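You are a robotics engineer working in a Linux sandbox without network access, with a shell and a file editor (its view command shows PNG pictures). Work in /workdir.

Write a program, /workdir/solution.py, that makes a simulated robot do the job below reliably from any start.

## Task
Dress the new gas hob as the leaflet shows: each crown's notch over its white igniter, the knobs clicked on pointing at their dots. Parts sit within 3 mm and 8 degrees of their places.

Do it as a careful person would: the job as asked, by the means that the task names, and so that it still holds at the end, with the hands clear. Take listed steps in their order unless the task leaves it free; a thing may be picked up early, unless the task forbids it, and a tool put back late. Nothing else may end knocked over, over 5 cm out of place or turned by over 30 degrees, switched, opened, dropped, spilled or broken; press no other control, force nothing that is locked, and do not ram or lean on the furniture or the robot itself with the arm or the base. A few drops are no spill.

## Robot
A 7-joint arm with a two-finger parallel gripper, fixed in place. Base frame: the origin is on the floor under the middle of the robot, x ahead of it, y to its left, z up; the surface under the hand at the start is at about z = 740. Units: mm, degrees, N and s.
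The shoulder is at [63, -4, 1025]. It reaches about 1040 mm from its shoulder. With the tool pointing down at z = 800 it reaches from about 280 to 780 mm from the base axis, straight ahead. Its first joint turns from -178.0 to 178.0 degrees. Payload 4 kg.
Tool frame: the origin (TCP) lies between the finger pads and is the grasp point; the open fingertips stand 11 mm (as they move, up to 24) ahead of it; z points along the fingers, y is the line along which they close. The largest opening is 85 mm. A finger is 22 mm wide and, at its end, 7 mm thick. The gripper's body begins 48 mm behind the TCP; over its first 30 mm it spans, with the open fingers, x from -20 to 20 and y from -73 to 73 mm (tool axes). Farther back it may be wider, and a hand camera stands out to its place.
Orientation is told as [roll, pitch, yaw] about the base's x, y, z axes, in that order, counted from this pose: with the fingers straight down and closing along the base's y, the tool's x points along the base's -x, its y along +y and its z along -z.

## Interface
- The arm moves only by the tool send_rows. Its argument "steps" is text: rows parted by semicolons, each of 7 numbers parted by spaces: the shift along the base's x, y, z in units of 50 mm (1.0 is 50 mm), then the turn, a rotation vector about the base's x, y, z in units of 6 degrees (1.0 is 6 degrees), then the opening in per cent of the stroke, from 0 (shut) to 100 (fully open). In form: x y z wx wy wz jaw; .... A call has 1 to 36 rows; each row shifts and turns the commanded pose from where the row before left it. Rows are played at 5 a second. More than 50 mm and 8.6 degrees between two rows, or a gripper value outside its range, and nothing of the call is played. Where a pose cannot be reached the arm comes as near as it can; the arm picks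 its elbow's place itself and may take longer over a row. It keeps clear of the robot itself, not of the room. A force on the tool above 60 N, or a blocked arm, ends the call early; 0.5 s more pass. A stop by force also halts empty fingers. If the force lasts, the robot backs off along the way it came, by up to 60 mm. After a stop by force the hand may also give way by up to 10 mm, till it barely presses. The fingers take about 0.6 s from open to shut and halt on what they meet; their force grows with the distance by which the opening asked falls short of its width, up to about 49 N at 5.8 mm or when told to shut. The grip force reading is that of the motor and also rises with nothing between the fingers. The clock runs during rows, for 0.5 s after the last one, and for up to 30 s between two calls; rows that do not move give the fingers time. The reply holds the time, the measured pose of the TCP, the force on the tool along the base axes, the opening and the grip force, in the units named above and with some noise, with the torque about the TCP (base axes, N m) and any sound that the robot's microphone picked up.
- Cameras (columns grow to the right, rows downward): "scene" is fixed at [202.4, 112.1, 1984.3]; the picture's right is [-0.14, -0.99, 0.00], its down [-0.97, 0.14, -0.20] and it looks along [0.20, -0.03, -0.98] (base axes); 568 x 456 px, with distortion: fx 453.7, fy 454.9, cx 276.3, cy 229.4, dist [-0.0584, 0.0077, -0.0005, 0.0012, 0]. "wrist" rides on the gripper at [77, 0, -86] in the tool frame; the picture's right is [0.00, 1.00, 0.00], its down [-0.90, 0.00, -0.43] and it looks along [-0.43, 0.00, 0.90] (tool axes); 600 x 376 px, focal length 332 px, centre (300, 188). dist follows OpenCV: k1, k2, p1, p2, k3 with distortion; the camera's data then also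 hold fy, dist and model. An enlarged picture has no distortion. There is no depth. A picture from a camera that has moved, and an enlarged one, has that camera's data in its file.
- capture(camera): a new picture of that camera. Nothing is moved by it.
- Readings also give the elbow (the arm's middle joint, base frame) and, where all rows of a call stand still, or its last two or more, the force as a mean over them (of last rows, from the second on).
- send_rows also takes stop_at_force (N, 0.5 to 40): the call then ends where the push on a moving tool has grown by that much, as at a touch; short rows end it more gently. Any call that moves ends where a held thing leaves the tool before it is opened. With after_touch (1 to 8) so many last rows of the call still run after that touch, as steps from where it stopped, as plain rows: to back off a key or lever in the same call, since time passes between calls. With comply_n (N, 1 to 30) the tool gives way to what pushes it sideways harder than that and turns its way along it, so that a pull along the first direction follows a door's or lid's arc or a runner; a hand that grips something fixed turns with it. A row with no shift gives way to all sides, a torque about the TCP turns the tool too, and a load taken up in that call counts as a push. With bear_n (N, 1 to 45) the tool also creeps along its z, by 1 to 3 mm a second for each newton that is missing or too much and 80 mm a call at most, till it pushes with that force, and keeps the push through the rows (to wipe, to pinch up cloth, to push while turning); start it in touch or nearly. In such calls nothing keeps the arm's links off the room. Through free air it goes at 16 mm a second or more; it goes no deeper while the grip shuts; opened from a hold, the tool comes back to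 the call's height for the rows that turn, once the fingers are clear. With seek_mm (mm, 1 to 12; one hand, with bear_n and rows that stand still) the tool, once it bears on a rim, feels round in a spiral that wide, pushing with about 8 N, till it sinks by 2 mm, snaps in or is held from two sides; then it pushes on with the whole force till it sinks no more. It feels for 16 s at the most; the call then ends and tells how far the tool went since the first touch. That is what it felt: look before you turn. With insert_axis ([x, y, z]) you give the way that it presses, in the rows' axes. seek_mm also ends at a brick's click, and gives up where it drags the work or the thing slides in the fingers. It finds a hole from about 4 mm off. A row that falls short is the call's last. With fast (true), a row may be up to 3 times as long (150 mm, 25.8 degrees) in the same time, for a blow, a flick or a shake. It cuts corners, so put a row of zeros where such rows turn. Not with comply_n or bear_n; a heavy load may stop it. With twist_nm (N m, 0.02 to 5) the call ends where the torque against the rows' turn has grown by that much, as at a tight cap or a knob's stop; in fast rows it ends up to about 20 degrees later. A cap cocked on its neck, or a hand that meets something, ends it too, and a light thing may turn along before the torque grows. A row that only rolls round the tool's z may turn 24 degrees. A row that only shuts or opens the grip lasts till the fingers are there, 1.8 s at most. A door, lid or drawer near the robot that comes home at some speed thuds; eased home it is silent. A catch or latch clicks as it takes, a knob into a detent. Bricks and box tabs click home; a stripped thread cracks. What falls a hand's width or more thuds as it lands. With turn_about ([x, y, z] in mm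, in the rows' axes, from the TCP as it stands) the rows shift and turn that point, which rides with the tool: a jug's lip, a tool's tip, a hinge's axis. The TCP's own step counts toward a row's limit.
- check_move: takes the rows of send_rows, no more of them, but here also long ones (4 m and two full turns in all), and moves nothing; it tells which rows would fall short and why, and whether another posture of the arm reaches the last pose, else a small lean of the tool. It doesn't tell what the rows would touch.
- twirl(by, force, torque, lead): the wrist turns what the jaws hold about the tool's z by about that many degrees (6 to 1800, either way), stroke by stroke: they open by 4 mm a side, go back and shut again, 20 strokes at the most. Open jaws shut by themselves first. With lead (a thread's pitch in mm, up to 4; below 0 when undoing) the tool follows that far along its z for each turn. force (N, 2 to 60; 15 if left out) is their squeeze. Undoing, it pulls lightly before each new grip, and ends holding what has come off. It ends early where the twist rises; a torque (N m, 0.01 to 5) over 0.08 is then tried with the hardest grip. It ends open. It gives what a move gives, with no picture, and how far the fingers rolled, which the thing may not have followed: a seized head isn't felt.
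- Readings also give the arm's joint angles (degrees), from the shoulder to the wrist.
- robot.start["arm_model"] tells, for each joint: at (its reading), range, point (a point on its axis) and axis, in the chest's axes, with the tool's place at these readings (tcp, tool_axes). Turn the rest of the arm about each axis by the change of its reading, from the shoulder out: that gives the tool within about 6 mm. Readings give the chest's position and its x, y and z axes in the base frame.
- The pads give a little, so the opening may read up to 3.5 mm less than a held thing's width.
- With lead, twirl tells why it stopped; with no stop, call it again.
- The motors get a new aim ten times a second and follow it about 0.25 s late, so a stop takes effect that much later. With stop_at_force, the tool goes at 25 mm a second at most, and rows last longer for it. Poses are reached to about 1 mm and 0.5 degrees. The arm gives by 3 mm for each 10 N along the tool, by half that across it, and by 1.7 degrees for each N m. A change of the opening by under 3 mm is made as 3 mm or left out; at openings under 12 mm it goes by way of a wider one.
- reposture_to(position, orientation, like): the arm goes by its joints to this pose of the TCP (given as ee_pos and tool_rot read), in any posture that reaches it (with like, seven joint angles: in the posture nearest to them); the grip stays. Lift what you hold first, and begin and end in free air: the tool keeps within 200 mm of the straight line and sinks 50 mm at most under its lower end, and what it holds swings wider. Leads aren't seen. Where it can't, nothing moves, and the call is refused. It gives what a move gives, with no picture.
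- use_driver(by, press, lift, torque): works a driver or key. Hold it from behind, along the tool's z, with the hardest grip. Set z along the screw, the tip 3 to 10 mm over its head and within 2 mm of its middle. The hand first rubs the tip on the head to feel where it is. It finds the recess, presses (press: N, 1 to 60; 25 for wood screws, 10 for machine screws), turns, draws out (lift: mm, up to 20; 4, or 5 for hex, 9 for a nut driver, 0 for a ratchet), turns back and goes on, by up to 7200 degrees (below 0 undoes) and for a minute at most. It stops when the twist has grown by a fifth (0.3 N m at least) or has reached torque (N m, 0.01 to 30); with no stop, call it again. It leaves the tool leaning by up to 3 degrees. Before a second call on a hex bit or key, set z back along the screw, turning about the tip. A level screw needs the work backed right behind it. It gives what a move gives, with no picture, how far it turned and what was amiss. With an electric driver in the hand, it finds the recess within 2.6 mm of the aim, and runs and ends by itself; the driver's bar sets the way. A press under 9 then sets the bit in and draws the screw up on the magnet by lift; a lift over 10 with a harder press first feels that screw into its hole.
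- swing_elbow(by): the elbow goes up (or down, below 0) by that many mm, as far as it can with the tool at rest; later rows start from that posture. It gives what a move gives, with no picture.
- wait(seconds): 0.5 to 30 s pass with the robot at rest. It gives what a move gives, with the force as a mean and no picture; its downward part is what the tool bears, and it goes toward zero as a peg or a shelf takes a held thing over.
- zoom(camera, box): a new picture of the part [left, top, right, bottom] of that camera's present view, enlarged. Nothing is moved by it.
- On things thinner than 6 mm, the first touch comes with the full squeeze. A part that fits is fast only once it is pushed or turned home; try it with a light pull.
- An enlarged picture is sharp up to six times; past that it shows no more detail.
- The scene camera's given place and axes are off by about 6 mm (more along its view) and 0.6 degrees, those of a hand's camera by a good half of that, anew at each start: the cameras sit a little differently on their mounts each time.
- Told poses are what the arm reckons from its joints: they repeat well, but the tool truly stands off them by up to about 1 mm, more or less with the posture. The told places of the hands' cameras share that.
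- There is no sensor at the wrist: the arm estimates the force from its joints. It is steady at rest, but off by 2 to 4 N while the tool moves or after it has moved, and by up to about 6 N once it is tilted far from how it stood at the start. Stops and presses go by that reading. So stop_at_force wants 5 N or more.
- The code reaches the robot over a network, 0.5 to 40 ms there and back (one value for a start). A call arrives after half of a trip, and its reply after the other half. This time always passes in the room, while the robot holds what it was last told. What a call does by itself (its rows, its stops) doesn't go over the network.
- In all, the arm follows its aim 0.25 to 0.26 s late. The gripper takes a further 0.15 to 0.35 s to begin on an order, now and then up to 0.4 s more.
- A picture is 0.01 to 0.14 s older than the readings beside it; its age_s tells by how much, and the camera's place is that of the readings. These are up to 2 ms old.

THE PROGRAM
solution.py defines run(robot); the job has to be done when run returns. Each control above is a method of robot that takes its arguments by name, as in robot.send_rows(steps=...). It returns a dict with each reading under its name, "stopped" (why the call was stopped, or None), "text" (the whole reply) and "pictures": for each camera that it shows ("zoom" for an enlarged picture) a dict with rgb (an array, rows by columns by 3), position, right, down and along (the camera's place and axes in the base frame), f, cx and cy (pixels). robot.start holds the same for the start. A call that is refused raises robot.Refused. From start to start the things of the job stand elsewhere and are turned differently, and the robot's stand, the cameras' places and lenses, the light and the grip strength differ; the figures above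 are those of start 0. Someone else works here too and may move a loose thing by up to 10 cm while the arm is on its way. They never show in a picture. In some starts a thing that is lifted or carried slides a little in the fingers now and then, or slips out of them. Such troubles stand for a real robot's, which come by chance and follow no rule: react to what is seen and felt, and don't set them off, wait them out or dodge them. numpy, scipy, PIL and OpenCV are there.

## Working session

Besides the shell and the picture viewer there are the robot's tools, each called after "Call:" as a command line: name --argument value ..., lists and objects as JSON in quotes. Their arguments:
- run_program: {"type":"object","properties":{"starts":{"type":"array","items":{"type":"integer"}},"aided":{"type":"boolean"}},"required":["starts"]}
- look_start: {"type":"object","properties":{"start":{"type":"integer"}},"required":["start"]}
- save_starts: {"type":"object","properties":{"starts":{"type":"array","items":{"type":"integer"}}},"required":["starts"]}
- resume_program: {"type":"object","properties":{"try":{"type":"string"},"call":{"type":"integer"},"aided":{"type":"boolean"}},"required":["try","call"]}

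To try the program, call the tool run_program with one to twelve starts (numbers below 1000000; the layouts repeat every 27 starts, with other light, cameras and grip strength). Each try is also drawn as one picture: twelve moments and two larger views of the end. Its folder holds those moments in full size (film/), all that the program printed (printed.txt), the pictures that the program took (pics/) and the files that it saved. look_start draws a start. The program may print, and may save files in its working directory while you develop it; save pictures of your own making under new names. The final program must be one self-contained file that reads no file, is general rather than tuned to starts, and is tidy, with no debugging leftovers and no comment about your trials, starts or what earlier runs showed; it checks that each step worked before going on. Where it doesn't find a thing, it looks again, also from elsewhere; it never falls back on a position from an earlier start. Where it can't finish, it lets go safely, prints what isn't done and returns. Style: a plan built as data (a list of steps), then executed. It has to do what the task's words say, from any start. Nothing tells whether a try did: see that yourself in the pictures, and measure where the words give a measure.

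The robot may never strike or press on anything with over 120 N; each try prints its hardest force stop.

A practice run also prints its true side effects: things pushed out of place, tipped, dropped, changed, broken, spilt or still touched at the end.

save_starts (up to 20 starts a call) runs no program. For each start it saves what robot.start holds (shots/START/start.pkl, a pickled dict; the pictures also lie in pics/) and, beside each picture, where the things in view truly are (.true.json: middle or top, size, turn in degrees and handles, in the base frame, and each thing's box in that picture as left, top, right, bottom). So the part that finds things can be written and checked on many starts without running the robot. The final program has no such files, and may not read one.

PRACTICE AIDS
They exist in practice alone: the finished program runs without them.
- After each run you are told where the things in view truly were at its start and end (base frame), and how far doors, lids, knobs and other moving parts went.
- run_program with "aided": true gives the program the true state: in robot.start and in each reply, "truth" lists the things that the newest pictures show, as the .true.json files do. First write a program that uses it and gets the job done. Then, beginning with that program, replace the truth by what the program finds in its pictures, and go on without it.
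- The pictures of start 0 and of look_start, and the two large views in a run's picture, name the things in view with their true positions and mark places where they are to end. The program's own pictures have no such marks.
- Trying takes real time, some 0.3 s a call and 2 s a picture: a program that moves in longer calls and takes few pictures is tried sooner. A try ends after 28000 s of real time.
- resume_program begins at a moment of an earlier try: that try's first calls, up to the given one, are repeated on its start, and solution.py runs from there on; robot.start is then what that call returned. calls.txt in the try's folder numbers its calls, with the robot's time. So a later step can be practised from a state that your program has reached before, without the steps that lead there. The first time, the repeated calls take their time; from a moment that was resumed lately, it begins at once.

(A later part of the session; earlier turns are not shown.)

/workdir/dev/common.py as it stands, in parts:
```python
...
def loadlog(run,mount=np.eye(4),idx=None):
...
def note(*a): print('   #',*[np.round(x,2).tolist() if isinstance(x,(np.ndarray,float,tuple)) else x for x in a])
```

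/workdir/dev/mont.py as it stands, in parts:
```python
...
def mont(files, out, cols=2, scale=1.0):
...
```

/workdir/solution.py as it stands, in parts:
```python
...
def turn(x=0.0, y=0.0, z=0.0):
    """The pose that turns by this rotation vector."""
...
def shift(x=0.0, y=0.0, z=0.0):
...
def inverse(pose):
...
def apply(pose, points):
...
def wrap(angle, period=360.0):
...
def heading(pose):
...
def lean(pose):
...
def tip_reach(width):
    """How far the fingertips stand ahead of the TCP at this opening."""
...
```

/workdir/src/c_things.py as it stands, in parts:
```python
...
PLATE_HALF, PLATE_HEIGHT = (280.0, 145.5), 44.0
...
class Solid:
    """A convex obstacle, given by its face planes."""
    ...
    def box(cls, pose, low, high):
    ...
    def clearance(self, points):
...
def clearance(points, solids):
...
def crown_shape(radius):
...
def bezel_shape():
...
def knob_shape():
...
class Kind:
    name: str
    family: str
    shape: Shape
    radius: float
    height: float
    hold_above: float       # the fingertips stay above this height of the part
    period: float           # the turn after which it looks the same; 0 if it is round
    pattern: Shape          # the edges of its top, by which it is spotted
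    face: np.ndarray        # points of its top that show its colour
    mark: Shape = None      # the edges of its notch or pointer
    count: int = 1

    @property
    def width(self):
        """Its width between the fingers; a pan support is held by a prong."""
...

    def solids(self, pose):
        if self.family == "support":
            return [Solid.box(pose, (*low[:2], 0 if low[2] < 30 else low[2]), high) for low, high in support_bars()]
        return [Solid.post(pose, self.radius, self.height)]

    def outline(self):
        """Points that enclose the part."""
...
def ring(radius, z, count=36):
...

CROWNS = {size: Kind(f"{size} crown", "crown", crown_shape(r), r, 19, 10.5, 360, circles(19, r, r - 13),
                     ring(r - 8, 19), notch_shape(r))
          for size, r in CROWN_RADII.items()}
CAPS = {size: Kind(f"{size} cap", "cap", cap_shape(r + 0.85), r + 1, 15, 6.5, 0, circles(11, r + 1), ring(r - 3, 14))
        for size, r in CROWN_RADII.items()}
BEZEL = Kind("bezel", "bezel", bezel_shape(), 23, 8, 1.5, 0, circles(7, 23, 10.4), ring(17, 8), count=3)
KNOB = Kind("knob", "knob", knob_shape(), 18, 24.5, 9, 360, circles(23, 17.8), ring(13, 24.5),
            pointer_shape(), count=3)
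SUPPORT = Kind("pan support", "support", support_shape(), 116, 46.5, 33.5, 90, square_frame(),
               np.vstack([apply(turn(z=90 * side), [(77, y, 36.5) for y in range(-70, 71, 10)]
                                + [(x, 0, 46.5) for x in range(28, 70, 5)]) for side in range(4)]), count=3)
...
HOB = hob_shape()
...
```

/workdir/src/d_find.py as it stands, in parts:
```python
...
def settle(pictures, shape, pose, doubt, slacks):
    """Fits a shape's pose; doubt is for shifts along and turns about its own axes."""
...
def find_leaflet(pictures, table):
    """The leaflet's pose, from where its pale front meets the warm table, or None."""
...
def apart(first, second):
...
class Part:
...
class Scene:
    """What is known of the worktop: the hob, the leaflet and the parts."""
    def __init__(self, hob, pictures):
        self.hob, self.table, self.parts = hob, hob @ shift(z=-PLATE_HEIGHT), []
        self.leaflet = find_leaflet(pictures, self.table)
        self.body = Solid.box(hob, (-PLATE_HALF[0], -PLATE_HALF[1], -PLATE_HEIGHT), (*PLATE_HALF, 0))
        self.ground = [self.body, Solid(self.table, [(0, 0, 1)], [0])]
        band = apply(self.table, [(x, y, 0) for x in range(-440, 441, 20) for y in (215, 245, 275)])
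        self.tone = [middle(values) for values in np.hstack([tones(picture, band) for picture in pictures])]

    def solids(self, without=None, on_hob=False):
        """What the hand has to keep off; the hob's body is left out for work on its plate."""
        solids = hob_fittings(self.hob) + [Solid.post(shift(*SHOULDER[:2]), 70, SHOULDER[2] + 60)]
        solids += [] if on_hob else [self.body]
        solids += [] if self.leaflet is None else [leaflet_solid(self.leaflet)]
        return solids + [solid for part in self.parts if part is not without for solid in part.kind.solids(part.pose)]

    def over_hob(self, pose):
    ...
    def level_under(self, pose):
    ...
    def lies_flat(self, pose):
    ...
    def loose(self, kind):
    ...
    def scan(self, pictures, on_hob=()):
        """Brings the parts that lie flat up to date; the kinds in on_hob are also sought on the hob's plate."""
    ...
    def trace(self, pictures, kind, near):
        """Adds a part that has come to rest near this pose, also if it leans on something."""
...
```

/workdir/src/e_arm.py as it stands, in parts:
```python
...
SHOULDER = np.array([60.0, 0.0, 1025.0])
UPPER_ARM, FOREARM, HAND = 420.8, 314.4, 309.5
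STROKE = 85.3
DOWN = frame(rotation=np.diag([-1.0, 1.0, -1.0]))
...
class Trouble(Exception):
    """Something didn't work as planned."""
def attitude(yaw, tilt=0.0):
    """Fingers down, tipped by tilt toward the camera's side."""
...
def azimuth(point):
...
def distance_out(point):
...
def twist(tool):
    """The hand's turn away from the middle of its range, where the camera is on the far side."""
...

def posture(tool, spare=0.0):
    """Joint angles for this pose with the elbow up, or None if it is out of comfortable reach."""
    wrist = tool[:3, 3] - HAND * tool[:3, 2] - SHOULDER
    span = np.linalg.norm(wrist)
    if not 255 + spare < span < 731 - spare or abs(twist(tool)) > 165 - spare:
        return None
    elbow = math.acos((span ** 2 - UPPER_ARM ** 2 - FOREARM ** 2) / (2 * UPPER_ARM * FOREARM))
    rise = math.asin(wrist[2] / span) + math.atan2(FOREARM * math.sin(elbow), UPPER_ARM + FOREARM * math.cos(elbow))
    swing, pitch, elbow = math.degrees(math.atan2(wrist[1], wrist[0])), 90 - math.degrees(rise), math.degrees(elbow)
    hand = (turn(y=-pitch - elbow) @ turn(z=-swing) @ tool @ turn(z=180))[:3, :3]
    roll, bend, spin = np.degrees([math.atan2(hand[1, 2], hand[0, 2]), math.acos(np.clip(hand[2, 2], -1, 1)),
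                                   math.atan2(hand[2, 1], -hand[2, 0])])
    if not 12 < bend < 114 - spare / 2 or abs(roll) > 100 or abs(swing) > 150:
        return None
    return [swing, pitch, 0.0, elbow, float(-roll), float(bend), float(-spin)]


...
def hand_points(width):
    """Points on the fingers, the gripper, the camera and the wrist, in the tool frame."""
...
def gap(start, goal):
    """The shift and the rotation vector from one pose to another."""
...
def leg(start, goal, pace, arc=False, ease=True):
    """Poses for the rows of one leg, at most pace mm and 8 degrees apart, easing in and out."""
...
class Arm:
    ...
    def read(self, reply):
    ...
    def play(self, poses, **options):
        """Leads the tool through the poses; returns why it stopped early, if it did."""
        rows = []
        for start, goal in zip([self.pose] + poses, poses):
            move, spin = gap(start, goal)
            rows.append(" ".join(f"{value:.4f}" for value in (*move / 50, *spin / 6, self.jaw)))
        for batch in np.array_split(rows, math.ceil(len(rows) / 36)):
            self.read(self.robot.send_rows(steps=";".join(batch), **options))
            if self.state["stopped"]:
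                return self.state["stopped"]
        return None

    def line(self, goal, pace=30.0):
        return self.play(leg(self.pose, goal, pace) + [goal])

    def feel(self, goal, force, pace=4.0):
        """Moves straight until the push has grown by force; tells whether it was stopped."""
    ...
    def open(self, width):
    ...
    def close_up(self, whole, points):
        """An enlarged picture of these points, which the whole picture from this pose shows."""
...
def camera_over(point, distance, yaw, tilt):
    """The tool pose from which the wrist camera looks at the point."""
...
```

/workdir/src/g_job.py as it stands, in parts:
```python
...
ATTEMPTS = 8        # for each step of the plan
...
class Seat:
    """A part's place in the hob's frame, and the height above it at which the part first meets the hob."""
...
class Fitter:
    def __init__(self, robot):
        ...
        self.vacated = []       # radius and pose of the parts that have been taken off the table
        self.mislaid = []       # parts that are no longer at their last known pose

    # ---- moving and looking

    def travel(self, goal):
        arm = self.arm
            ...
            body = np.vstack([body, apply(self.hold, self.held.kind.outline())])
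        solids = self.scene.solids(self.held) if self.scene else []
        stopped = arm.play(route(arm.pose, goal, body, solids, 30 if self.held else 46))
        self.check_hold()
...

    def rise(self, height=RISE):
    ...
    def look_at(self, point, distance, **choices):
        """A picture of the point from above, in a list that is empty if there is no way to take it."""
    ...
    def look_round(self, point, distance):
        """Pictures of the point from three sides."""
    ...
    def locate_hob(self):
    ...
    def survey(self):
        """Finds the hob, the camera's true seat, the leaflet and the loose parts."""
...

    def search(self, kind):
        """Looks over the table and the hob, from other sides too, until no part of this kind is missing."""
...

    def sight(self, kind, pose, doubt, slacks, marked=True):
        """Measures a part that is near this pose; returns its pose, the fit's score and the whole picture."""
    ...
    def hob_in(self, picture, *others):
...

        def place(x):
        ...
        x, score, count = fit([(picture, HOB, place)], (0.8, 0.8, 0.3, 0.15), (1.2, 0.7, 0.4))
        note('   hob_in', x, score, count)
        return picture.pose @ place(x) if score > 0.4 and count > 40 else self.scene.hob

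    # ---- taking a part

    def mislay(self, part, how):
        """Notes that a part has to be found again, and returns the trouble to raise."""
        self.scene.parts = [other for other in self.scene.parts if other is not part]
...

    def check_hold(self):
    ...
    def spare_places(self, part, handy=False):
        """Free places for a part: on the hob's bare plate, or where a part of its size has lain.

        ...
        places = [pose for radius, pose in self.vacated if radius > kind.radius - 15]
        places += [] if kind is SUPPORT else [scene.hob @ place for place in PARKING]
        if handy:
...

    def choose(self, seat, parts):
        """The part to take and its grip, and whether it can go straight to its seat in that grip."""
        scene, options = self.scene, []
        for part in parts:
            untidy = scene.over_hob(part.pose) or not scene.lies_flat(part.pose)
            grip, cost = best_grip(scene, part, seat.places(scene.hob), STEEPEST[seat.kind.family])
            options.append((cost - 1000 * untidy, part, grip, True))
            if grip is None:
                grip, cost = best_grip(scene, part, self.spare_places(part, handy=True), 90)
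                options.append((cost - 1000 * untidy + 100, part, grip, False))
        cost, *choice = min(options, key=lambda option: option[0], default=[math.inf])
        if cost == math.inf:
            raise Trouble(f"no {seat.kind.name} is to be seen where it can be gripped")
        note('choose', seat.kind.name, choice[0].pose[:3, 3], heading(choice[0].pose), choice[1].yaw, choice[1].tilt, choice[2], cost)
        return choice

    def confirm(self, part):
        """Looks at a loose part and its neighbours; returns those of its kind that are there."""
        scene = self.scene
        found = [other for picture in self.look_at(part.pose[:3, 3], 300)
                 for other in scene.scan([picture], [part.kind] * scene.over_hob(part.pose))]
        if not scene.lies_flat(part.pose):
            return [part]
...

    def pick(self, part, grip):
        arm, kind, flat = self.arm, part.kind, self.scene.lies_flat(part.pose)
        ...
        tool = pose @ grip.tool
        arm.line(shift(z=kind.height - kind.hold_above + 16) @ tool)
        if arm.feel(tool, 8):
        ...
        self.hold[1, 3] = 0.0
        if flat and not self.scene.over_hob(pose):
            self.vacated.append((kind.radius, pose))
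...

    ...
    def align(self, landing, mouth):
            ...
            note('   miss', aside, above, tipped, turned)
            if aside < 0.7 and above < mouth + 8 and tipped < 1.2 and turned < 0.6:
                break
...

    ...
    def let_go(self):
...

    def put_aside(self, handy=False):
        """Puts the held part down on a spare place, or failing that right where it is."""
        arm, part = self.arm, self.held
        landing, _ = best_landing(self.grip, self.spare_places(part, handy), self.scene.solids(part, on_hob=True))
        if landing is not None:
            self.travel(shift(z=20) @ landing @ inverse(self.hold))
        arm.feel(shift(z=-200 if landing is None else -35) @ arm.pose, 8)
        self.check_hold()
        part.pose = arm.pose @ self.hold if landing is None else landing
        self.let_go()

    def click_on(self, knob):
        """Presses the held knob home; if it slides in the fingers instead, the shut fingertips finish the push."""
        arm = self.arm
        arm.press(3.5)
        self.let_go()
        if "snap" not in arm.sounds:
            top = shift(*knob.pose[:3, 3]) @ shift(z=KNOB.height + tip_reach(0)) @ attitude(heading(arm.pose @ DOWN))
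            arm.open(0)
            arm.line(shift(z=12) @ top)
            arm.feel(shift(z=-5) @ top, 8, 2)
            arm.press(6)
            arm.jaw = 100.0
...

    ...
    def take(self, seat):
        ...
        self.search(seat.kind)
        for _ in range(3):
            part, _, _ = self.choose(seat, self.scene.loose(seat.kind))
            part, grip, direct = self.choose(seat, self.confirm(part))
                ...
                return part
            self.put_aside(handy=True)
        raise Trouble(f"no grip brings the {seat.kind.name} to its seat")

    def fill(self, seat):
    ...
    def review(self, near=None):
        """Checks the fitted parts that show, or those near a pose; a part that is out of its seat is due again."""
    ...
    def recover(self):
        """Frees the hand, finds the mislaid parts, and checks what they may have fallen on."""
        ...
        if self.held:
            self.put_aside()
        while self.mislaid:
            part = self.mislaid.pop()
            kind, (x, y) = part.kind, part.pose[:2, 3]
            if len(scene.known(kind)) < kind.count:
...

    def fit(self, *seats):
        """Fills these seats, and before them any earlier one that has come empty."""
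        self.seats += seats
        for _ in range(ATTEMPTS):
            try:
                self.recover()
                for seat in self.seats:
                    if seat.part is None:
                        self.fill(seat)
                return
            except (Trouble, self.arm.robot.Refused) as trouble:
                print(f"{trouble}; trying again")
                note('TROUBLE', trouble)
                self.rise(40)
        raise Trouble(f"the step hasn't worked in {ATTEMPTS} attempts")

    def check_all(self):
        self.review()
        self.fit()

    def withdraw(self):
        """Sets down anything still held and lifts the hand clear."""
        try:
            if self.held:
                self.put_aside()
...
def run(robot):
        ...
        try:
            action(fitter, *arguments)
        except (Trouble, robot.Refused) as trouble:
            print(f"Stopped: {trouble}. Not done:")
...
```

```bash
cd /workdir && python - <<'E'
p='src/e_arm.py'; s=open(p).read()
a=s.index('        rows = []\n        for start, goal in zip([self.pose] + poses'); b=s.index('    def line(self')
s=s[:a]+'''        for batch in np.array_split(np.array(poses), math.ceil(len(poses) / 36)):
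            steps = [gap(start, goal) for start, goal in zip([self.pose, *batch], batch)]
            rows = [" ".join(f"{value:.4f}" for value in (*move / 50, *spin / 6, self.jaw)) for move, spin in steps]
            self.read(self.robot.send_rows(steps=";".join(rows), **options))
            if self.state["stopped"]:
                return self.state["stopped"]
            if max(map(np.linalg.norm, gap(self.pose, batch[-1]))) > 8:
                return "it fell short"
        return None

'''+s[b:]
s=s.replace('''def posture(tool, spare=0.0):
    """Joint angles for this pose with the elbow up, or None if it is out of comfortable reach."""
    wrist = tool[:3, 3] - HAND * tool[:3, 2] - SHOULDER
    span = np.linalg.norm(wrist)
    if not 255 + spare < span < 731 - spare or abs(twist(tool)) > 165 - spare:
        return None
''','''def in_reach(tool, spare=0.0):
    return 255 + spare < math.dist(tool[:3, 3] - HAND * tool[:3, 2], SHOULDER) < 731 - spare


def posture(tool, spare=0.0):
    """Joint angles for this pose with the elbow up, or None if it is out of comfortable reach."""
    if not in_reach(tool, spare) or abs(twist(tool)) > 165 - spare:
        return None
    wrist = tool[:3, 3] - HAND * tool[:3, 2] - SHOULDER
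    span = np.linalg.norm(wrist)
''')
open(p,'w').write(s)

p='src/c_things.py'; s=open(p).read()
s=s.replace('''    hold_above: float       # the fingertips stay above this height of the part
''','''    waist: float            # the height of the middle of its rim
    hold_above: float       # the fingertips stay above this height of the part
''')
s=s.replace('crown_shape(r), r, 19, 10.5,','crown_shape(r), r, 19, 14, 10.5,').replace('r + 1, 15, 6.5,','r + 1, 15, 9.7, 6.5,').replace('bezel_shape(), 23, 8, 1.5,','bezel_shape(), 23, 8, 4, 1.5,').replace('knob_shape(), 18, 24.5, 9,','knob_shape(), 18, 24.5, 12, 9,').replace('116, 46.5, 33.5,','116, 46.5, 32, 33.5,')
s=s.replace('''    def solids(self, pose):
        if self.family == "support":''','''    def tipped(self, angle):
        """The part's pose once it has been tipped about the middle of its rim."""
        return shift(z=self.waist) @ turn(x=angle) @ shift(z=-self.waist)

    def solids(self, pose):
        if self.family == "support":''')
open(p,'w').write(s)
E
cat > src/f_grip.py <<'E'


# ---------------------------------------------------------------- choosing grips and ways

RISE = 65.0     # the hand comes down onto a part, and leaves it, over this height
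PARKING = [shift(x, y) for x, y in ((205, -95), (-205, -95), (89, 46), (-89, 46))]     # bare spots of the hob
STEEPEST = {"crown": 24, "cap": 48, "bezel": 48, "knob": 8, "support": 48}    # the tilt with which a part is fitted
OVERTURNED = 55     # a part that leans more than this has to be righted first


@dataclass(eq=False)
class Grip:
    """A way to hold a part: the tool's pose in the part's frame, and a cost for its drawbacks."""
    kind: Kind
    tool: np.ndarray
    handicap: float

    @property
    def opening(self):
        return self.kind.width + (20 if self.kind is SUPPORT else 13)


def top_grips(part, steepest):
    """Grips from a part's top, with no finger on a crown's notch; a tilted pad's low corner just passes the axis."""
    kind = part.kind
    yaws = np.arange(0, 360, 90 if kind is SUPPORT else 10) - (0 if kind.period else heading(part.pose))
    for tilt, yaw in itertools.product(range(0, steepest + 1, 8), yaws):
        angle = math.radians(tilt)
        corner, short = (0, 34) if kind is SUPPORT else (11, min(11 * math.cos(angle), 1.2 / math.tan(angle + 1e-6)))
        tool = (turn(z=yaw) @ shift(short, 0, kind.hold_above) @ attitude(0, tilt)
                @ shift(corner, 0, -tip_reach(kind.width)))
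        from_notch = abs(wrap(yaw, 180)) if kind.family == "crown" else 90
        if from_notch > 35:
            yield Grip(kind, tool, tilt / 2 + max(0, 60 - from_notch) / 3)


def righting_grips(part, level):
    """Grips across an overturned part; the farther the hand leans toward the part's top, the better."""
    kind, tip = part.kind, tip_reach(part.kind.width)
    for yaw, tilt in itertools.product(range(0, 360, 10), (0, 16, 32, 44, 52, 58, 64, 70, -16, -32)):
        tool = shift(*apply(part.pose, (0, 0, kind.waist))) @ attitude(yaw, tilt) @ shift(z=8 - tip)
        lowest = apply(tool, [(-11, 0, tip), (11, 0, tip)])[:, 2].min()
        tool = inverse(part.pose) @ shift(z=max(0, level + 1.5 - lowest)) @ tool
        if abs(tool[2, 1]) < 0.1:
            yield Grip(kind, tool, 3 * lean(tool @ DOWN))


def strain(tool, opening, solids):
    """How awkward it is to bring the hand straight down to this pose; infinite if it can't be done."""
    joints = posture(tool, 8)
    if joints is None or posture(shift(z=RISE) @ tool, 2) is None:
        return math.inf
    hand = apply(tool, hand_points(opening))
    room = clearance(np.vstack([hand, hand + [0, 0, 6], hand + [0, 0, 25]]), solids)
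    if room < 1:
        return math.inf
    return abs(joints[4]) / 15 + max(0, 14 - room) ** 2 / 3


def least(options, floor, extra):
    """The option with the lowest cost, and that cost: the sum of a floor and an extra that is slow to reckon."""
    best = (None, math.inf)
    for low, option in sorted(((floor(option), option) for option in options), key=lambda pair: pair[0]):
        if low >= best[1]:
            break
        best = min(best, (option, low + extra(option)), key=lambda pair: pair[1])
    return best


def turned_copies(pose, period):
    return [pose @ turn(z=yaw) for yaw in np.arange(0, 360, period or 15)]


def leaning_copies(grip, places, leans):
    """The places with the part tipped about the line between the fingers, resting on its lowest point."""
    kind, poses = grip.kind, []
    for angle in (*leans, *np.negative(leans)):
        pose = turn(*(angle * grip.tool[:3, 1])) @ shift(z=-kind.waist)
        pose = shift(z=-apply(pose, kind.outline())[:, 2].min()) @ pose
        poses += [place @ pose for place in places if place[2, :3] @ (pose @ grip.tool)[:3, 2] < -0.25]
    return poses


def best_landing(grip, places, solids):
    """The place at which a part in this grip is most easily and most nearly upright set down, and its cost."""
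    return least(places, lambda pose: abs(twist(pose @ grip.tool)) / 12 + 3 * lean(pose),
                 lambda pose: strain(pose @ grip.tool, grip.opening, solids))


def best_grip(scene, part, grips, places=None):
    """The easiest grip that lifts the part, and sets it down at one of the places if any are given, and its cost."""
    around = scene.solids(part, on_hob=scene.over_hob(part.pose))
    landing = scene.solids(part, on_hob=True)

    def floor(grip):
        tool = part.pose @ grip.tool
        return grip.handicap + abs(twist(tool)) / 12 + 60 * abs(tool[2, 1])

    def extra(grip):
        tool = part.pose @ grip.tool
        hand = apply(tool, hand_points(grip.opening))
        if clearance(hand, scene.ground) < -1 or clearance(hand[hand_points(grip.opening)[:, 2] < -45], scene.ground) < 7:
            return math.inf
        lifting = strain(tool, grip.opening, around)
        return lifting + (best_landing(grip, places, landing)[1] if places is not None and lifting < math.inf else 0)
    return least(grips, floor, extra)


def drawn_in(pose, by):
    """The pose brought nearer to the arm's base, if it is far out."""
    by = np.clip(distance_out(pose[:3, 3]) - 480, 0, by)
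    return shift(*apply(turn(z=azimuth(pose[:3, 3])), (-by, 0, 0))) @ pose


def route(start, goal, body, solids, pace):
    """Row poses from start to goal: directly, or else up, across and down, as low and as straight as is clear."""
    low, awkward = max(start[2, 3], goal[2, 3]), None
    margin = np.clip(min(clearance(apply(pose, body), solids) for pose in (start, goal)) - 1, 8, 16)
    for top, inward in itertools.product([None, *np.arange(low, max(low + 1, 1250), 20)], (0, 120)):
        up, over = (pose if top is None else shift(z=top - pose[2, 3]) @ pose for pose in (start, goal))
        legs = list(itertools.pairwise([up, drawn_in(up, inward), drawn_in(over, inward), over]))
        across = [pose for ends in legs for pose in leg(*ends, 12, arc=True, ease=False)]
        if (all(in_reach(pose, -3) for pose in [up] * (top is not None) + across)
                and all(clearance(apply(pose, body), solids) > margin for pose in across)):
            poses = [*leg(start, up, pace), *[pose for ends in legs for pose in leg(*ends, pace, arc=True)],
                     *leg(over, goal, pace), goal]
            if all(posture(pose) is not None for pose in across[1::3]):
                return poses
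            awkward = awkward or poses
    if awkward is None:
        raise Trouble("there is no clear way")
    return awkward


def viewpoint(point, distance, solids, twists=(0, 30, -30, 60, -60), tilts=(25, 33, 41, 49, 57, 15)):
    """A reachable, free tool pose from which the camera looks at the point, or None."""
    for turned, tilt in itertools.product(twists, tilts):
        tool = camera_over(point, distance, azimuth(point) + 180 + turned, tilt)
        if posture(tool, 6) is not None and clearance(apply(tool, hand_points(STROKE)), solids) > 25:
            return tool
    return None
E
python - <<'E'
p='/workdir/src/g_job.py'; s=open(p).read()
def rep(a,b):
    global s
    assert s.count(a)==1,(s.count(a),a); s=s.replace(a,b)
def cut(a,b,new):
    global s
    i=s.index(a); j=s.index(b,i); s=s[:i]+new+s[j:]
rep('''        self.mislaid = []       # parts that are no longer at their last known pose
''','''        self.mislaid = []       # parts that are no longer at their last known pose
        self.hob_moved = False
''')
rep("solids = self.scene.solids(self.held) if self.scene else []\n        stopped","solids = self.scene.solids(self.held) + self.scene.ground if self.scene else []\n        stopped")
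rep('''    def search(self, kind):''','''    def follow_hob(self):
        """Finds the hob anew after it has been moved."""
        scene = self.scene
        for hob in itertools.chain([scene.hob], self.locate_hob()):
            hob = shift(z=scene.hob[2, 3] - hob[2, 3]) @ hob
            pictures = self.look_round(apply(hob, (0, 20, 0)), 420)
            hob, score = settle(pictures, HOB, hob, (6, 6, 0, 0, 0, 1.5), (8, 5, 3, 2, 1, 0.6, 0.4))
            note('follow hob', hob[:3, 3], heading(hob), score)
            if score > 0.35:
                scene.move_hob(hob)
                self.hob_moved = False
                return
        raise Trouble("the hob is nowhere to be seen")

    def search(self, kind):''')
rep('''        note('   hob_in', x, score, count)
''','''        note('   hob_in', x, score, count)
        if score < 0.2 and count > 100:
            self.hob_moved = True
            raise Trouble("the hob isn't where it was")
''')
rep("places += [] if kind is SUPPORT else [scene","places += [] if kind is SUPPORT or self.hob_moved else [scene")
cut("    def choose(self","    def confirm(",'''    def choose(self, seat, parts):
        """The part to take and its grip, and whether it can go straight to its seat in that grip."""
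        scene, options = self.scene, []
        for part in parts:
            if lean(part.pose) > OVERTURNED:
                ways = [(righting_grips(part, scene.level_under(part.pose)), None, False)]
            else:
                ways = [(top_grips(part, STEEPEST[seat.kind.family]), seat.places(scene.hob), True),
                        (top_grips(part, 48), self.spare_places(part, handy=True), False)]
            untidy = scene.over_hob(part.pose) or not scene.lies_flat(part.pose)
            for grips, places, direct in ways:
                grip, cost = best_grip(scene, part, grips, places)
                if grip:
                    options.append(((not untidy, not direct, cost), part, grip, direct))
                    break
        if not options:
            raise Trouble(f"no {seat.kind.name} is to be seen where it can be gripped")
        cost, *choice = min(options, key=lambda option: option[0])
        note('choose', seat.kind.name, choice[0].pose[:3, 3], heading(choice[0].pose), round(heading(choice[1].tool @ DOWN)), round(lean(choice[0].pose @ choice[1].tool @ DOWN)), choice[2], cost[2])
        return choice

''')
cut("    def pick(self","        arm.line(shift(z=kind.height - kind.hold_above",'''    def aim(self, part):
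        """Measures the part that the open hand is over."""
        doubt = (3, 3, 0.5, 0, 0) if self.scene.lies_flat(part.pose) else (3, 3, 1, 1, 1)
        pose, score, _ = self.sight(part.kind, part.pose, doubt, (3, 1.5, 0.8, 0.4))
        note('pick sight', pose[:3, 3], heading(pose), score)
        if score < 0.45 or apart(pose, part.pose) > 8:
            raise self.mislay(part, "is no longer where it was")
        turned, part.pose = abs(wrap(heading(pose) - heading(part.pose))), pose
        if turned > 20:
            raise Trouble(f"the {part.kind.name} lies turned otherwise")

    def pick(self, part, grip):
        arm, kind = self.arm, part.kind
        arm.jaw = 100 * grip.opening / STROKE
        self.travel(shift(z=RISE) @ part.pose @ grip.tool)
        if lean(part.pose) < OVERTURNED:
            self.aim(part)
        pose = part.pose
        tool = pose @ grip.tool
''')
rep("if flat and not self.scene.over_hob(pose):","if self.scene.lies_flat(pose) and not self.scene.over_hob(pose):")
rep('''            if aside < 0.7 and above < mouth + 8''','''            if aside > 25:
                raise Trouble(f"the {kind.name} has come far from its seat")
            if aside < 0.7 and above < mouth + 8''')
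cut("    def put_aside(self","    def click_on(",'''    def put_aside(self, handy=False):
        """Puts the held part down on a spare place, or failing that right where it is.

        An overturned part is set down as nearly upright as the hand can, so that it topples the rest of the way.
        """
        arm, scene, part = self.arm, self.scene, self.held
        places, solids = self.spare_places(part, handy), scene.solids(part, on_hob=True)
        if lean(self.grip.tool @ DOWN) > 50 or lean(part.pose) > OVERTURNED:
            leans = (0, 15, 30, 90, 180) if part.kind is KNOB else (30, 40, 48, 54, 60, 66, 72, 180)
            places, solids = leaning_copies(self.grip, places, leans), solids + scene.ground
        landing, _ = best_landing(self.grip, places, solids)
        note('aside', landing is not None and (landing[:3, 3].round().tolist(), round(lean(landing)), round(lean(landing @ self.grip.tool @ DOWN))).__repr__())
        if landing is not None:
            self.travel(shift(z=22) @ landing @ inverse(self.hold))
        arm.feel(shift(z=-200 if landing is None else -37) @ arm.pose, 8)
        self.check_hold()
        part.pose = arm.pose @ self.hold if landing is None else landing
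        self.let_go()
        if not scene.lies_flat(part.pose):
            self.mislay(part)

''')
rep("if lean(self.grip.tool @ DOWN) > 50 or lean(part.pose) > OVERTURNED:","if lean(part.pose) > OVERTURNED:")
rep('def mislay(self, part, how):\n        """Notes that a part has to be found again, and returns the trouble to raise."""','def mislay(self, part, how="has to be found again"):\n        """Notes that a part has to be found again; returns that as a trouble."""')
rep('''        for _ in range(3):
            part, _, _''','''        for _ in range(5):
            part, _, _''')
rep('''            self.put_aside(handy=True)
''','''            self.put_aside(handy=True)
            self.recover()
''')
rep('''            self.put_aside()
        while self.mislaid:''','''            self.put_aside()
        if self.hob_moved:
            self.follow_hob()
        while self.mislaid:''')
cut("    def fit(self, *seats):","    def withdraw(",'''    def fit(self, *seats):
        """Fills these seats, and before them any earlier one that has come empty."""
        self.seats += [seat for seat in seats if seat not in self.seats]
        while empty := [seat for seat in self.seats if seat.part is None]:
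            self.fill(empty[0])

    def check_all(self):
        self.review()
        self.recover()
        self.fit()

    def persist(self, action, arguments):
        """Does a step of the plan; after a trouble it sets things right and tries again."""
        for _ in range(ATTEMPTS):
            try:
                self.recover()
                return action(self, *arguments)
            except (Trouble, self.arm.robot.Refused) as trouble:
                print(f"{trouble}; trying again")
                note('TROUBLE', trouble)
                self.rise(40)
        raise Trouble(f"a step hasn't worked in {ATTEMPTS} attempts")

''')
rep("            action(fitter, *arguments)\n","            fitter.persist(action, arguments)\n")
open(p,'w').write(s)
p='/workdir/src/d_find.py'; s=open(p).read()
cut("        self.hob, self.table, self.parts = hob,","        band =",'''        self.hob, self.parts = hob, []
        self.move_hob(hob)
        self.leaflet = find_leaflet(pictures, self.table)
''')
rep('''    def solids(self, without=None, on_hob=False):''','''    def move_hob(self, hob):
        """Takes the hob, and what stands on it, to be at this pose."""
        for part in self.parts:
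            if self.over_hob(part.pose):
                part.pose = hob @ inverse(self.hob) @ part.pose
        self.hob, self.table = hob, hob @ shift(z=-PLATE_HEIGHT)
        self.body = Solid.box(hob, (-PLATE_HALF[0], -PLATE_HALF[1], -PLATE_HEIGHT), (*PLATE_HALF, 0))
        self.ground = [self.body, Solid(self.table, [(0, 0, 1)], [0])]

    def solids(self, without=None, on_hob=False):''')
open(p,'w').write(s)
E
cat > dev/exp_flip.py <<'E'

def _exp(robot):
    f = Fitter(robot); f.survey(); S = f.scene
    def shots(kind, at):
        at = (*at[:2], S.level_under(shift(*at)))
        note('SHOTS', kind.name, len(_LOG), at)
        f.look_round(at, 320)
        for w in f.look_at(at, 200):
            f.arm.close_up(w, apply(shift(*at), ring(45, 10)))
    for kind in (CROWNS['small'], CAPS['medium'], BEZEL, KNOB, CROWNS['large'], KNOB):
        try:
            part = min((p for p in S.loose(kind) if not S.over_hob(p.pose) and not getattr(p, 'done', 0)), key=lambda p: abs(distance_out(p.pose[:3, 3]) - 560))
            part = f.confirm(part)[0]
            part.pose = part.pose @ kind.tipped(180)
            part, grip, _ = f.choose(Seat(kind, np.eye(4), 0), [part])
            f.pick(part, grip)
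            f.put_aside(True)
            f.mislaid = []
            at = apply(part.pose, (0, 0, kind.waist))
            S.parts.append(Part(kind, shift(*at[:2], S.level_under(part.pose)), 2.0, True)); S.parts[-1].done = 1
            shots(kind, at)
            S.parts[-1].fitted = kind.count == 1
        except Trouble as t:
            note('TROUBLE', t); f.held = None; f.rise(40)
_run = _exp
E
cat src/*.py dev/hook.py dev/exp_flip.py > solution.py; python -c "import solution"; cd dev; cat > m16.py <<'E'
from common import *
import time
C=pickle.load(open('calc.pkl','rb')); r='015_start5'; hob,m=C[r]
P=loadlog(r,m,idx=range(1,7)); S=Scene(hob,P[:3]); S.scan(P[:3])
F=Fitter.__new__(Fitter); F.scene=S; F.vacated=[]; F.hob_moved=False
for q in list(S.parts):
    kind=q.kind
    if kind is SUPPORT: continue
    old=q.pose; q.pose=shift(z=kind.height-2*kind.waist)@q.pose@kind.tipped(180); t=time.time()
    g,c=best_grip(S,q,righting_grips(q,S.level_under(q.pose)))
    if g is None: print(kind.name,'no grip'); q.pose=old; continue
    t1=time.time()-t
    leans = (0, 15, 30, 90, 180) if kind is KNOB else (30, 40, 48, 54, 60, 66, 72, 180)
    L,c2=best_landing(g,leaning_copies(g,F.spare_places(q,True),leans),S.solids(q,True)+S.ground)
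    print(kind.name,round(distance_out(q.pose[:3,3])),'pick tilt',round(lean(q.pose@g.tool@DOWN)),'twist',round(twist(q.pose@g.tool)),'lean',round(lean(L)),'hand',round(lean(L@g.tool@DOWN)),round(twist(L@g.tool)),apply(inverse(hob),L[:3,3]).round(),round(t1,1),round(time.time()-t,1))
    q.pose=old
E
python m16.py
```

```text
large crown 530 pick tilt 58 twist -117 lean 60 hand 62 76 [-216. -101.   28.] 0.1 0.6
knob 648 pick tilt 58 twist 78 lean 90 hand 32 0 [91. 58. 18.] 0.1 0.4
small crown 630 pick tilt 64 twist 67 lean 54 hand 62 -33 [215. -90.  18.] 0.0 0.5
medium crown 430 pick tilt 64 twist 70 lean 54 hand 62 -31 [215. -90.  21.] 0.0 0.4
knob 611 pick tilt 64 twist -88 lean 90 hand 26 -1 [91. 58. 18.] 0.0 0.4
knob 868 pick tilt 58 twist 45 lean 90 hand 32 0 [-213.  -86.   18.] 0.1 0.4
bezel 619 pick tilt 58 twist -90 lean 60 hand 62 67 [-208.  -96.   20.] 0.0 0.9
small cap 774 pick tilt 64 twist 60 lean 54 hand 62 -32 [212. -92.  19.] 0.0 0.6
medium cap 612 pick tilt 64 twist 91 lean 54 hand 62 68 [-212.  -98.   23.] 0.1 0.5
bezel 631 pick tilt 58 twist 76 lean 60 hand 62 -32 [208. -94.  20.] 0.1 0.9
bezel 652 pick tilt 58 twist -67 lean 60 hand 62 -32 [208. -94.  20.] 0.1 0.9
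large cap 554 pick tilt 64 twist 62 lean 54 hand 62 63 [-213.  -97.   27.] 0.1 0.5
```

Call:
run_program --starts '[2]' --aided true

```text
start 2: the program ran to its end; ended at 308 s after 148 calls; force stops 0; side effects: none; picture: runs/017_start2/film.png
truly, at the start (base frame, mm): large burner crown middle [420.0, -434.0, 749.0], turned 179.0 degrees; small burner crown middle [502.0, -451.0, 749.0], turned -169.0 degrees; medium burner crown middle [419.0, -350.0, 749.0], turned 99.0 degrees; large burner cap middle [379.0, -584.0, 747.0], turned 18.0 degrees; small burner cap middle [580.0, -571.0, 747.0], turned -51.0 degrees; medium burner cap middle [660.0, -563.0, 747.0], turned -85.0 degrees; brass knob bezel middle [664.0, 63.0, 744.0], turned 155.0 degrees; brass knob bezel middle [667.0, -164.0, 744.0], turned -74.0 degrees; brass knob bezel middle [634.0, -41.0, 744.0], turned 80.0 degrees; pan support middle [416.0, 517.0, 763.0], turned 1.0 degrees; pan support middle [703.0, 435.0, 763.0], turned -36.0 degrees; pan support middle [700.0, 200.0, 763.0], turned 6.0 degrees; hob knob middle [578.0, -347.0, 752.0], turned -136.0 degrees; hob knob middle [518.0, -367.0, 752.0], turned -2.0 degrees; hob knob middle [657.0, -415.0, 752.0], turned -49.0 degrees; gas hob middle [440.0, -20.0, 772.0], turned -90.0 degrees
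truly, at the end (base frame, mm): large burner crown middle [421.0, -433.0, 749.0], turned 180.0 degrees; small burner crown middle [350.0, 201.0, 793.0], turned 76.0 degrees; medium burner crown middle [419.0, -350.0, 749.0], turned 99.0 degrees; large burner cap middle [379.0, -584.0, 747.0], turned 18.0 degrees; small burner cap middle [580.0, -571.0, 747.0], turned -51.0 degrees; medium burner cap middle [344.0, -231.0, 791.0], turned 86.0 degrees; brass knob bezel middle [664.0, 63.0, 744.0], turned 155.0 degrees; brass knob bezel middle [667.0, -164.0, 744.0], turned -74.0 degrees; pan support middle [416.0, 517.0, 763.0], turned 1.0 degrees; pan support middle [703.0, 435.0, 763.0], turned -36.0 degrees; pan support middle [700.0, 200.0, 763.0], turned 6.0 degrees; hob knob middle [579.0, -347.0, 752.0], turned -136.0 degrees; hob knob middle [486.0, 67.0, 802.0], turned -77.0 degrees; hob knob middle [657.0, -411.0, 752.0], turned -49.0 degrees; gas hob leaflet middle [825.0, -162.0, 873.0], turned -89.0 degrees; gas hob middle [440.0, -20.0, 772.0], turned -90.0 degrees
```

```bash
cd /workdir/dev && grep -E "^   # (choose|gripped|aside|SHOTS|TROUBLE)|out of reach|heard|passed" ../runs/017_start2/trace.txt | cut -c1-170; python - <<'E'
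from common import *
import re
P=loadlog('017_start2'); idx=[]
for l in open('../runs/017_start2/trace.txt'):
    if 'SHOTS' in l:
        v=re.findall(r'-?\d+\.?\d*',l); k=int(v[0]); at=np.array(v[1:3],float); idx+=[k+1,k+4]
        print([ (t['name'],t['centre'],t['tilt'],t['yaw']) for t in P[k+1].e['truth'] if math.dist(t['centre'][:2],at)<60 and t['name']!='gas hob'])
mont([P[i].rgb[...,::-1].astype(np.uint8) for i in idx],'a.png',4,0.62)
E
```

```text
   # choose small crown [501.83, -451.05, 767.9] 90.0 -170 58 False 393.1
   # gripped 43.6 [[0.12, 0.15, -0.05], [0.16, 0.3, 0.05]]
   # aside ([349.0, 196.0, 803.0], 60, 62)
   # SHOTS small crown 8 [344.8, 184.57, 783.9]
   # choose medium cap [659.99, -563.0, 759.3] 90.0 80 64 False 373.65
   # gripped 55.4 [[-0.84, -0.06, -3.18], [-0.23, 0.14, -0.06]]
   # aside ([343.0, -233.0, 806.0], 54, 62)
   # SHOTS medium cap 14 [344.48, -225.43, 783.9]
   # choose bezel [633.75, -41.66, 747.9] 90.0 120 44 False 452.43
   # gripped 45.5 [[-0.03, -0.37, -0.02], [-0.14, 0.16, 0.23]]
   # aside ([486.0, -110.0, 792.0], 180, 44)
   # SHOTS bezel 20 [485.58, -109.54, 783.9]
   # choose knob [517.6, -367.49, 763.9] 90.0 -62 64 False 375.87
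   # gripped 36.0 [[-0.44, 0.74, -0.24], [-0.16, -0.47, -0.39]]
   # aside ([497.0, 71.0, 802.0], 90, 26)
   # SHOTS knob 26 [485.71, 68.46, 783.9]
   # choose large crown [420.12, -434.21, 767.9] 90.0 150 64 False 358.75
   # gripped 63.7 [[0.6, -0.51, -0.12], [-0.14, 0.15, 0.11]]
   # aside False
   # SHOTS large crown 32 [420.17, -433.69, 739.9]
   # choose knob [577.59, -346.93, 763.9] 0.0 166 64 False 359.52
   # gripped 35.6 [[-0.04, 1.2, -0.04], [-0.28, 0.31, -0.03]]
   # aside False
   # SHOTS knob 38 [578.71, -346.93, 739.9]
[('small burner crown', [350.0, 201.0, 794.0], 180, 76.0)]
[('medium burner cap', [344.0, -231.0, 791.0], 180, 86.0)]
[('brass knob bezel', [486.0, -109.0, 788.0], 0, 125.0)]
[('hob knob', [486.0, 67.0, 802.0], 90, -77.0)]
[('large burner crown', [421.0, -433.0, 749.0], 0, 180.0)]
[('hob knob', [579.0, -347.0, 752.0], 0, -136.0)]
```

View /workdir/dev/a.png

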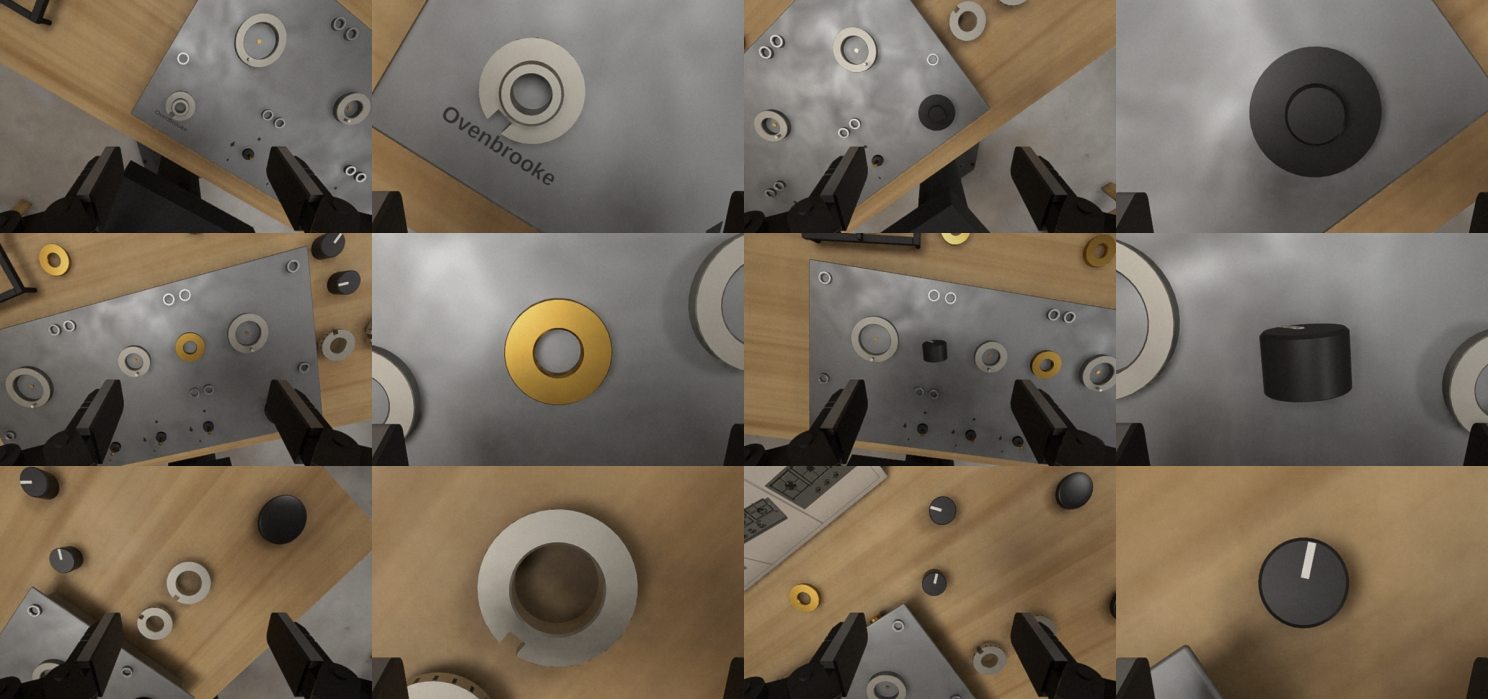

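```bash
cd /workdir && grep -A16 "choose medium cap" runs/017_start2/trace.txt | cut -c1-200; cat > dev/exp_flip.py <<'E'

def _exp(robot):
    f = Fitter(robot); f.survey(); S = f.scene
    def shots(kind, at):
        at = (*at[:2], S.level_under(shift(*at)))
        note('SHOTS', kind.name, len(_LOG), at)
        f.look_round(at, 320)
        for w in f.look_at(at, 200):
            f.arm.close_up(w, apply(shift(*at), ring(35, 10)))
    for kind in (BEZEL, KNOB, CAPS['small']):
        try:
            part = min((p for p in S.loose(kind) if not S.over_hob(p.pose) and not getattr(p, 'done', 0)), key=lambda p: abs(distance_out(p.pose[:3, 3]) - 560))
            part = f.confirm(part)[0]
            part.pose = part.pose @ kind.tipped(180)
            for _ in range(3):
                part, grip, _ = f.choose(Seat(kind, np.eye(4), 0), [part])
                f.pick(part, grip)
                f.put_aside(True)
                f.mislaid = []
                at = apply(part.pose, (0, 0, kind.waist))
                shots(kind, at)
                if lean(part.pose) < 80: break
            S.parts.append(Part(kind, shift(*at[:2], S.level_under(part.pose)), 2.0, True)); S.parts[-1].done = 1
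            S.parts[-1].fitted = kind.count == 1
        except Trouble as t:
            note('TROUBLE', t); f.held = None; f.rise(40)
_run = _exp
E
cat src/*.py dev/hook.py dev/exp_flip.py > solution.py; python -c "import solution"
```

```text
   # choose medium cap [659.99, -563.0, 759.3] 90.0 80 64 False 373.65
46 104.6 send 10  [658.7, -552.7, 825.5] [0.1, 64.1, 100.0] F [-0.7, 1.1, -2.2] w 69.3 q [1, 88, 75, 67, -37, 19, -50]  
47 106.1 send 5  [657.7, -553.0, 783.6] [0.2, 64.1, 100.0] F [-1.1, 1.4, -0.4] w 69.3 q [1, 92, 76, 66, -38, 19, -53]  
48 107.8 send 6 {'stop_at_force': 8} [659.0, -552.5, 763.1] [-0.5, 63.3, 99.7] F [-1.8, 1.1, 3.1] w 69.3 q [0, 94, 75, 65, -38, 18, -54]  
49 109.4 send 1  [659.0, -552.6, 763.1] [-0.4, 63.8, 99.7] F [1.8, -2.0, 7.8] w 55.4 q [0, 94, 76, 65, -38, 18, -55]  {'mean force': [-0.76, 0.16, 3.0]}
   # gripped 55.4 [[-0.84, -0.06, -3.18], [-0.23, 0.14, -0.06]]
50 111.1 send 6  [657.8, -552.0, 810.4] [-0.2, 63.9, 99.9] F [-0.9, 0.6, -3.6] w 55.4 q [1, 89, 74, 67, -37, 18, -51]  
   # aside ([343.0, -233.0, 806.0], 54, 62)
51 117.4 send 26  [342.2, -242.1, 834.5] [-0.3, -62.4, 80.1] F [0.9, -0.3, -1.0] w 55.4 q [-52, 64, 26, 81, -44, 105, -7]  
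52 119.8 send 10 {'stop_at_force': 8} [342.0, -241.6, 808.4] [-0.2, -62.3, 80.0] F [0.2, -0.4, -2.5] w 55.4 q [-52, 66, 25, 81, -44, 103, -6] stopped in row 10: the force on the tool changed by as muc
53 120.9 send 1  [342.0, -241.7, 808.6] [-0.2, -62.3, 80.1] F [0.0, -0.8, -1.5] w 68.6 q [-52, 66, 25, 81, -44, 103, -6]  {'mean force': [0.04, -0.65, -1.89]}
54 122.8 send 7  [341.5, -242.1, 873.6] [-0.3, -62.3, 80.1] F [0.3, -1.3, -1.7] w 68.3 q [-54, 59, 22, 82, -41, 106, -11]  
   # SHOTS medium cap 14 [344.48, -225.43, 783.9]
55 126.0 send 13  [332.3, -246.2, 995.1] [0.0, 9.8, 56.5] F [-0.3, -1.2, -0.9] w 85.1 q [10, 15, 55, 106, -2, 63, -79]  
56 129.2 repo 1  [332.3, -246.4, 995.5] [0.0, 9.6, 56.5] F [0.6, -0.5, -0.5] w 85.1 q [-35, 11, -1, 105, 11, 64, -94]  
57 capture 14
58 132.5 send 14  [363.9, -240.8, 994.3] [0.1, 10.0, 141.4] F [-0.1, -0.1, -1.2] w 85.1 q [-46, 8, -8, 109, 2, 53, -2]  
```

Call:
run_program --starts '[4]' --aided true

```text
start 4: the program ran to its end; ended at 266 s after 129 calls; force stops 0; side effects: none; picture: runs/018_start4/film.png
truly, at the start (base frame, mm): large burner crown middle [117.0, -505.0, 749.0], turned 129.0 degrees; small burner crown middle [149.0, -596.0, 749.0], turned 95.0 degrees; medium burner crown middle [-4.0, -427.0, 749.0], turned 109.0 degrees; large burner cap middle [16.0, -542.0, 747.0], turned 139.0 degrees; small burner cap middle [-70.0, -494.0, 747.0], turned -15.0 degrees; medium burner cap middle [52.0, -674.0, 747.0], turned 47.0 degrees; brass knob bezel middle [493.0, -510.0, 744.0], turned -140.0 degrees; brass knob bezel middle [523.0, -411.0, 744.0], turned -34.0 degrees; brass knob bezel middle [427.0, -467.0, 744.0], turned -34.0 degrees; pan support middle [630.0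, 104.0, 763.0], turned 36.0 degrees; pan support middle [865.0, -64.0, 763.0], turned -30.0 degrees; pan support middle [756.0, -368.0, 763.0], turned 151.0 degrees; hob knob middle [354.0, -570.0, 752.0], turned -174.0 degrees; hob knob middle [313.0, -623.0, 752.0], turned 66.0 degrees; hob knob middle [192.0, -692.0, 752.0], turned 34.0 degrees; gas hob middle [368.0, -255.0, 772.0], turned -135.0 degrees
truly, at the end (base frame, mm): large burner crown middle [117.0, -505.0, 749.0], turned 129.0 degrees; small burner crown middle [149.0, -596.0, 749.0], turned 95.0 degrees; medium burner crown middle [-4.0, -427.0, 749.0], turned 109.0 degrees; large burner cap middle [16.0, -542.0, 747.0], turned 139.0 degrees; small burner cap middle [352.0, -369.0, 791.0], turned 111.0 degrees; medium burner cap middle [52.0, -674.0, 747.0], turned 47.0 degrees; brass knob bezel middle [493.0, -510.0, 744.0], turned -140.0 degrees; brass knob bezel middle [523.0, -411.0, 744.0], turned -34.0 degrees; brass knob bezel middle [152.0, -341.0, 788.0], turned -65.0 degrees; pan support middle [630.0, 104.0, 763.0], turned 36.0 degrees; pan support middle [865.0, -64.0, 763.0], turned -30.0 degrees; pan support middle [756.0, -368.0, 763.0], turned 151.0 degrees; hob knob middle [445.0, -40.0, 796.0], turned -66.0 degrees; hob knob middle [313.0, -623.0, 752.0], turned 66.0 degrees; hob knob middle [192.0, -692.0, 752.0], turned 34.0 degrees; gas hob middle [368.0, -255.0, 772.0], turned -135.0 degrees
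```

```bash
cd /workdir/dev && cat > shots.py <<'E'
from common import *
import re
r=sys.argv[1]; P=loadlog(r); idx=[]
for l in open(f'../runs/{r}/trace.txt'):
    if 'SHOTS' in l:
        v=re.findall(r'-?\d+\.?\d*',l); k=int(v[0]); at=np.array(v[1:3],float); idx+=[k+4]
        print([ (t['name'],t['centre'],t['tilt'],t['yaw']) for t in P[k+1].e['truth'] if math.dist(t['centre'][:2],at)<60 and t['name']!='gas hob'])
mont([P[i].rgb[...,::-1].astype(np.uint8) for i in idx],'a.png',3,0.8)
E
grep -E "^   # (choose|gripped|aside|SHOTS|TROUBLE)|out of reach|heard|passed" ../runs/018_start4/trace.txt | cut -c1-170; python shots.py 018_start4
```

```text
   # choose bezel [427.07, -466.45, 747.9] 90.0 160 52 False 445.34
   # gripped 45.2 [[-0.05, 0.71, -0.33], [0.02, 0.12, -0.38]]
   # aside ([153.0, -335.0, 805.0], 66, 62)
   # SHOTS bezel 10 [155.46, -332.06, 783.9]
   # choose knob [353.44, -570.02, 763.9] 0.0 -24 64 False 360.09
   # gripped 36.0 [[-0.8, 0.92, -0.24], [0.06, 0.15, -0.07]]
   # aside ([457.0, -44.0, 802.0], 90, 26)
   # SHOTS knob 16 [445.51, -42.28, 783.9]
   # choose knob [457.36, -44.16, 801.79] -164.99 -25 0 False 270.36
   # gripped 35.7 [[-0.09, 0.52, 0.27], [-0.36, -0.34, -0.1]]
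   # aside ([344.0, -359.0, 802.0], 90, 1)
   # SHOTS knob 21 [337.18, -349.82, 783.9]
   # choose knob [344.39, -359.42, 801.94] 151.93 -23 16 False 222.43
   # gripped 35.7 [[0.22, 0.44, -0.16], [-0.08, -0.06, 0.2]]
   # aside ([446.0, -39.0, 788.0], 15, 59)
   # SHOTS knob 26 [445.51, -42.28, 783.9]
   # choose small cap [-69.43, -493.82, 759.3] 90.0 40 64 False 358.44
   # gripped 45.5 [[0.3, 0.64, 0.16], [-0.1, 0.22, 0.25]]
   # aside ([345.0, -355.0, 806.0], 72, 44)
   # SHOTS small cap 32 [337.18, -349.82, 783.9]
[]
[('hob knob', [445.0, -35.0, 802.0], 84, -93.0)]
[('hob knob', [338.0, -350.0, 802.0], 90, -143.0)]
[('hob knob', [445.0, -40.0, 796.0], 180, -66.0)]
[('small burner cap', [352.0, -369.0, 791.0], 180, 111.0)]
```

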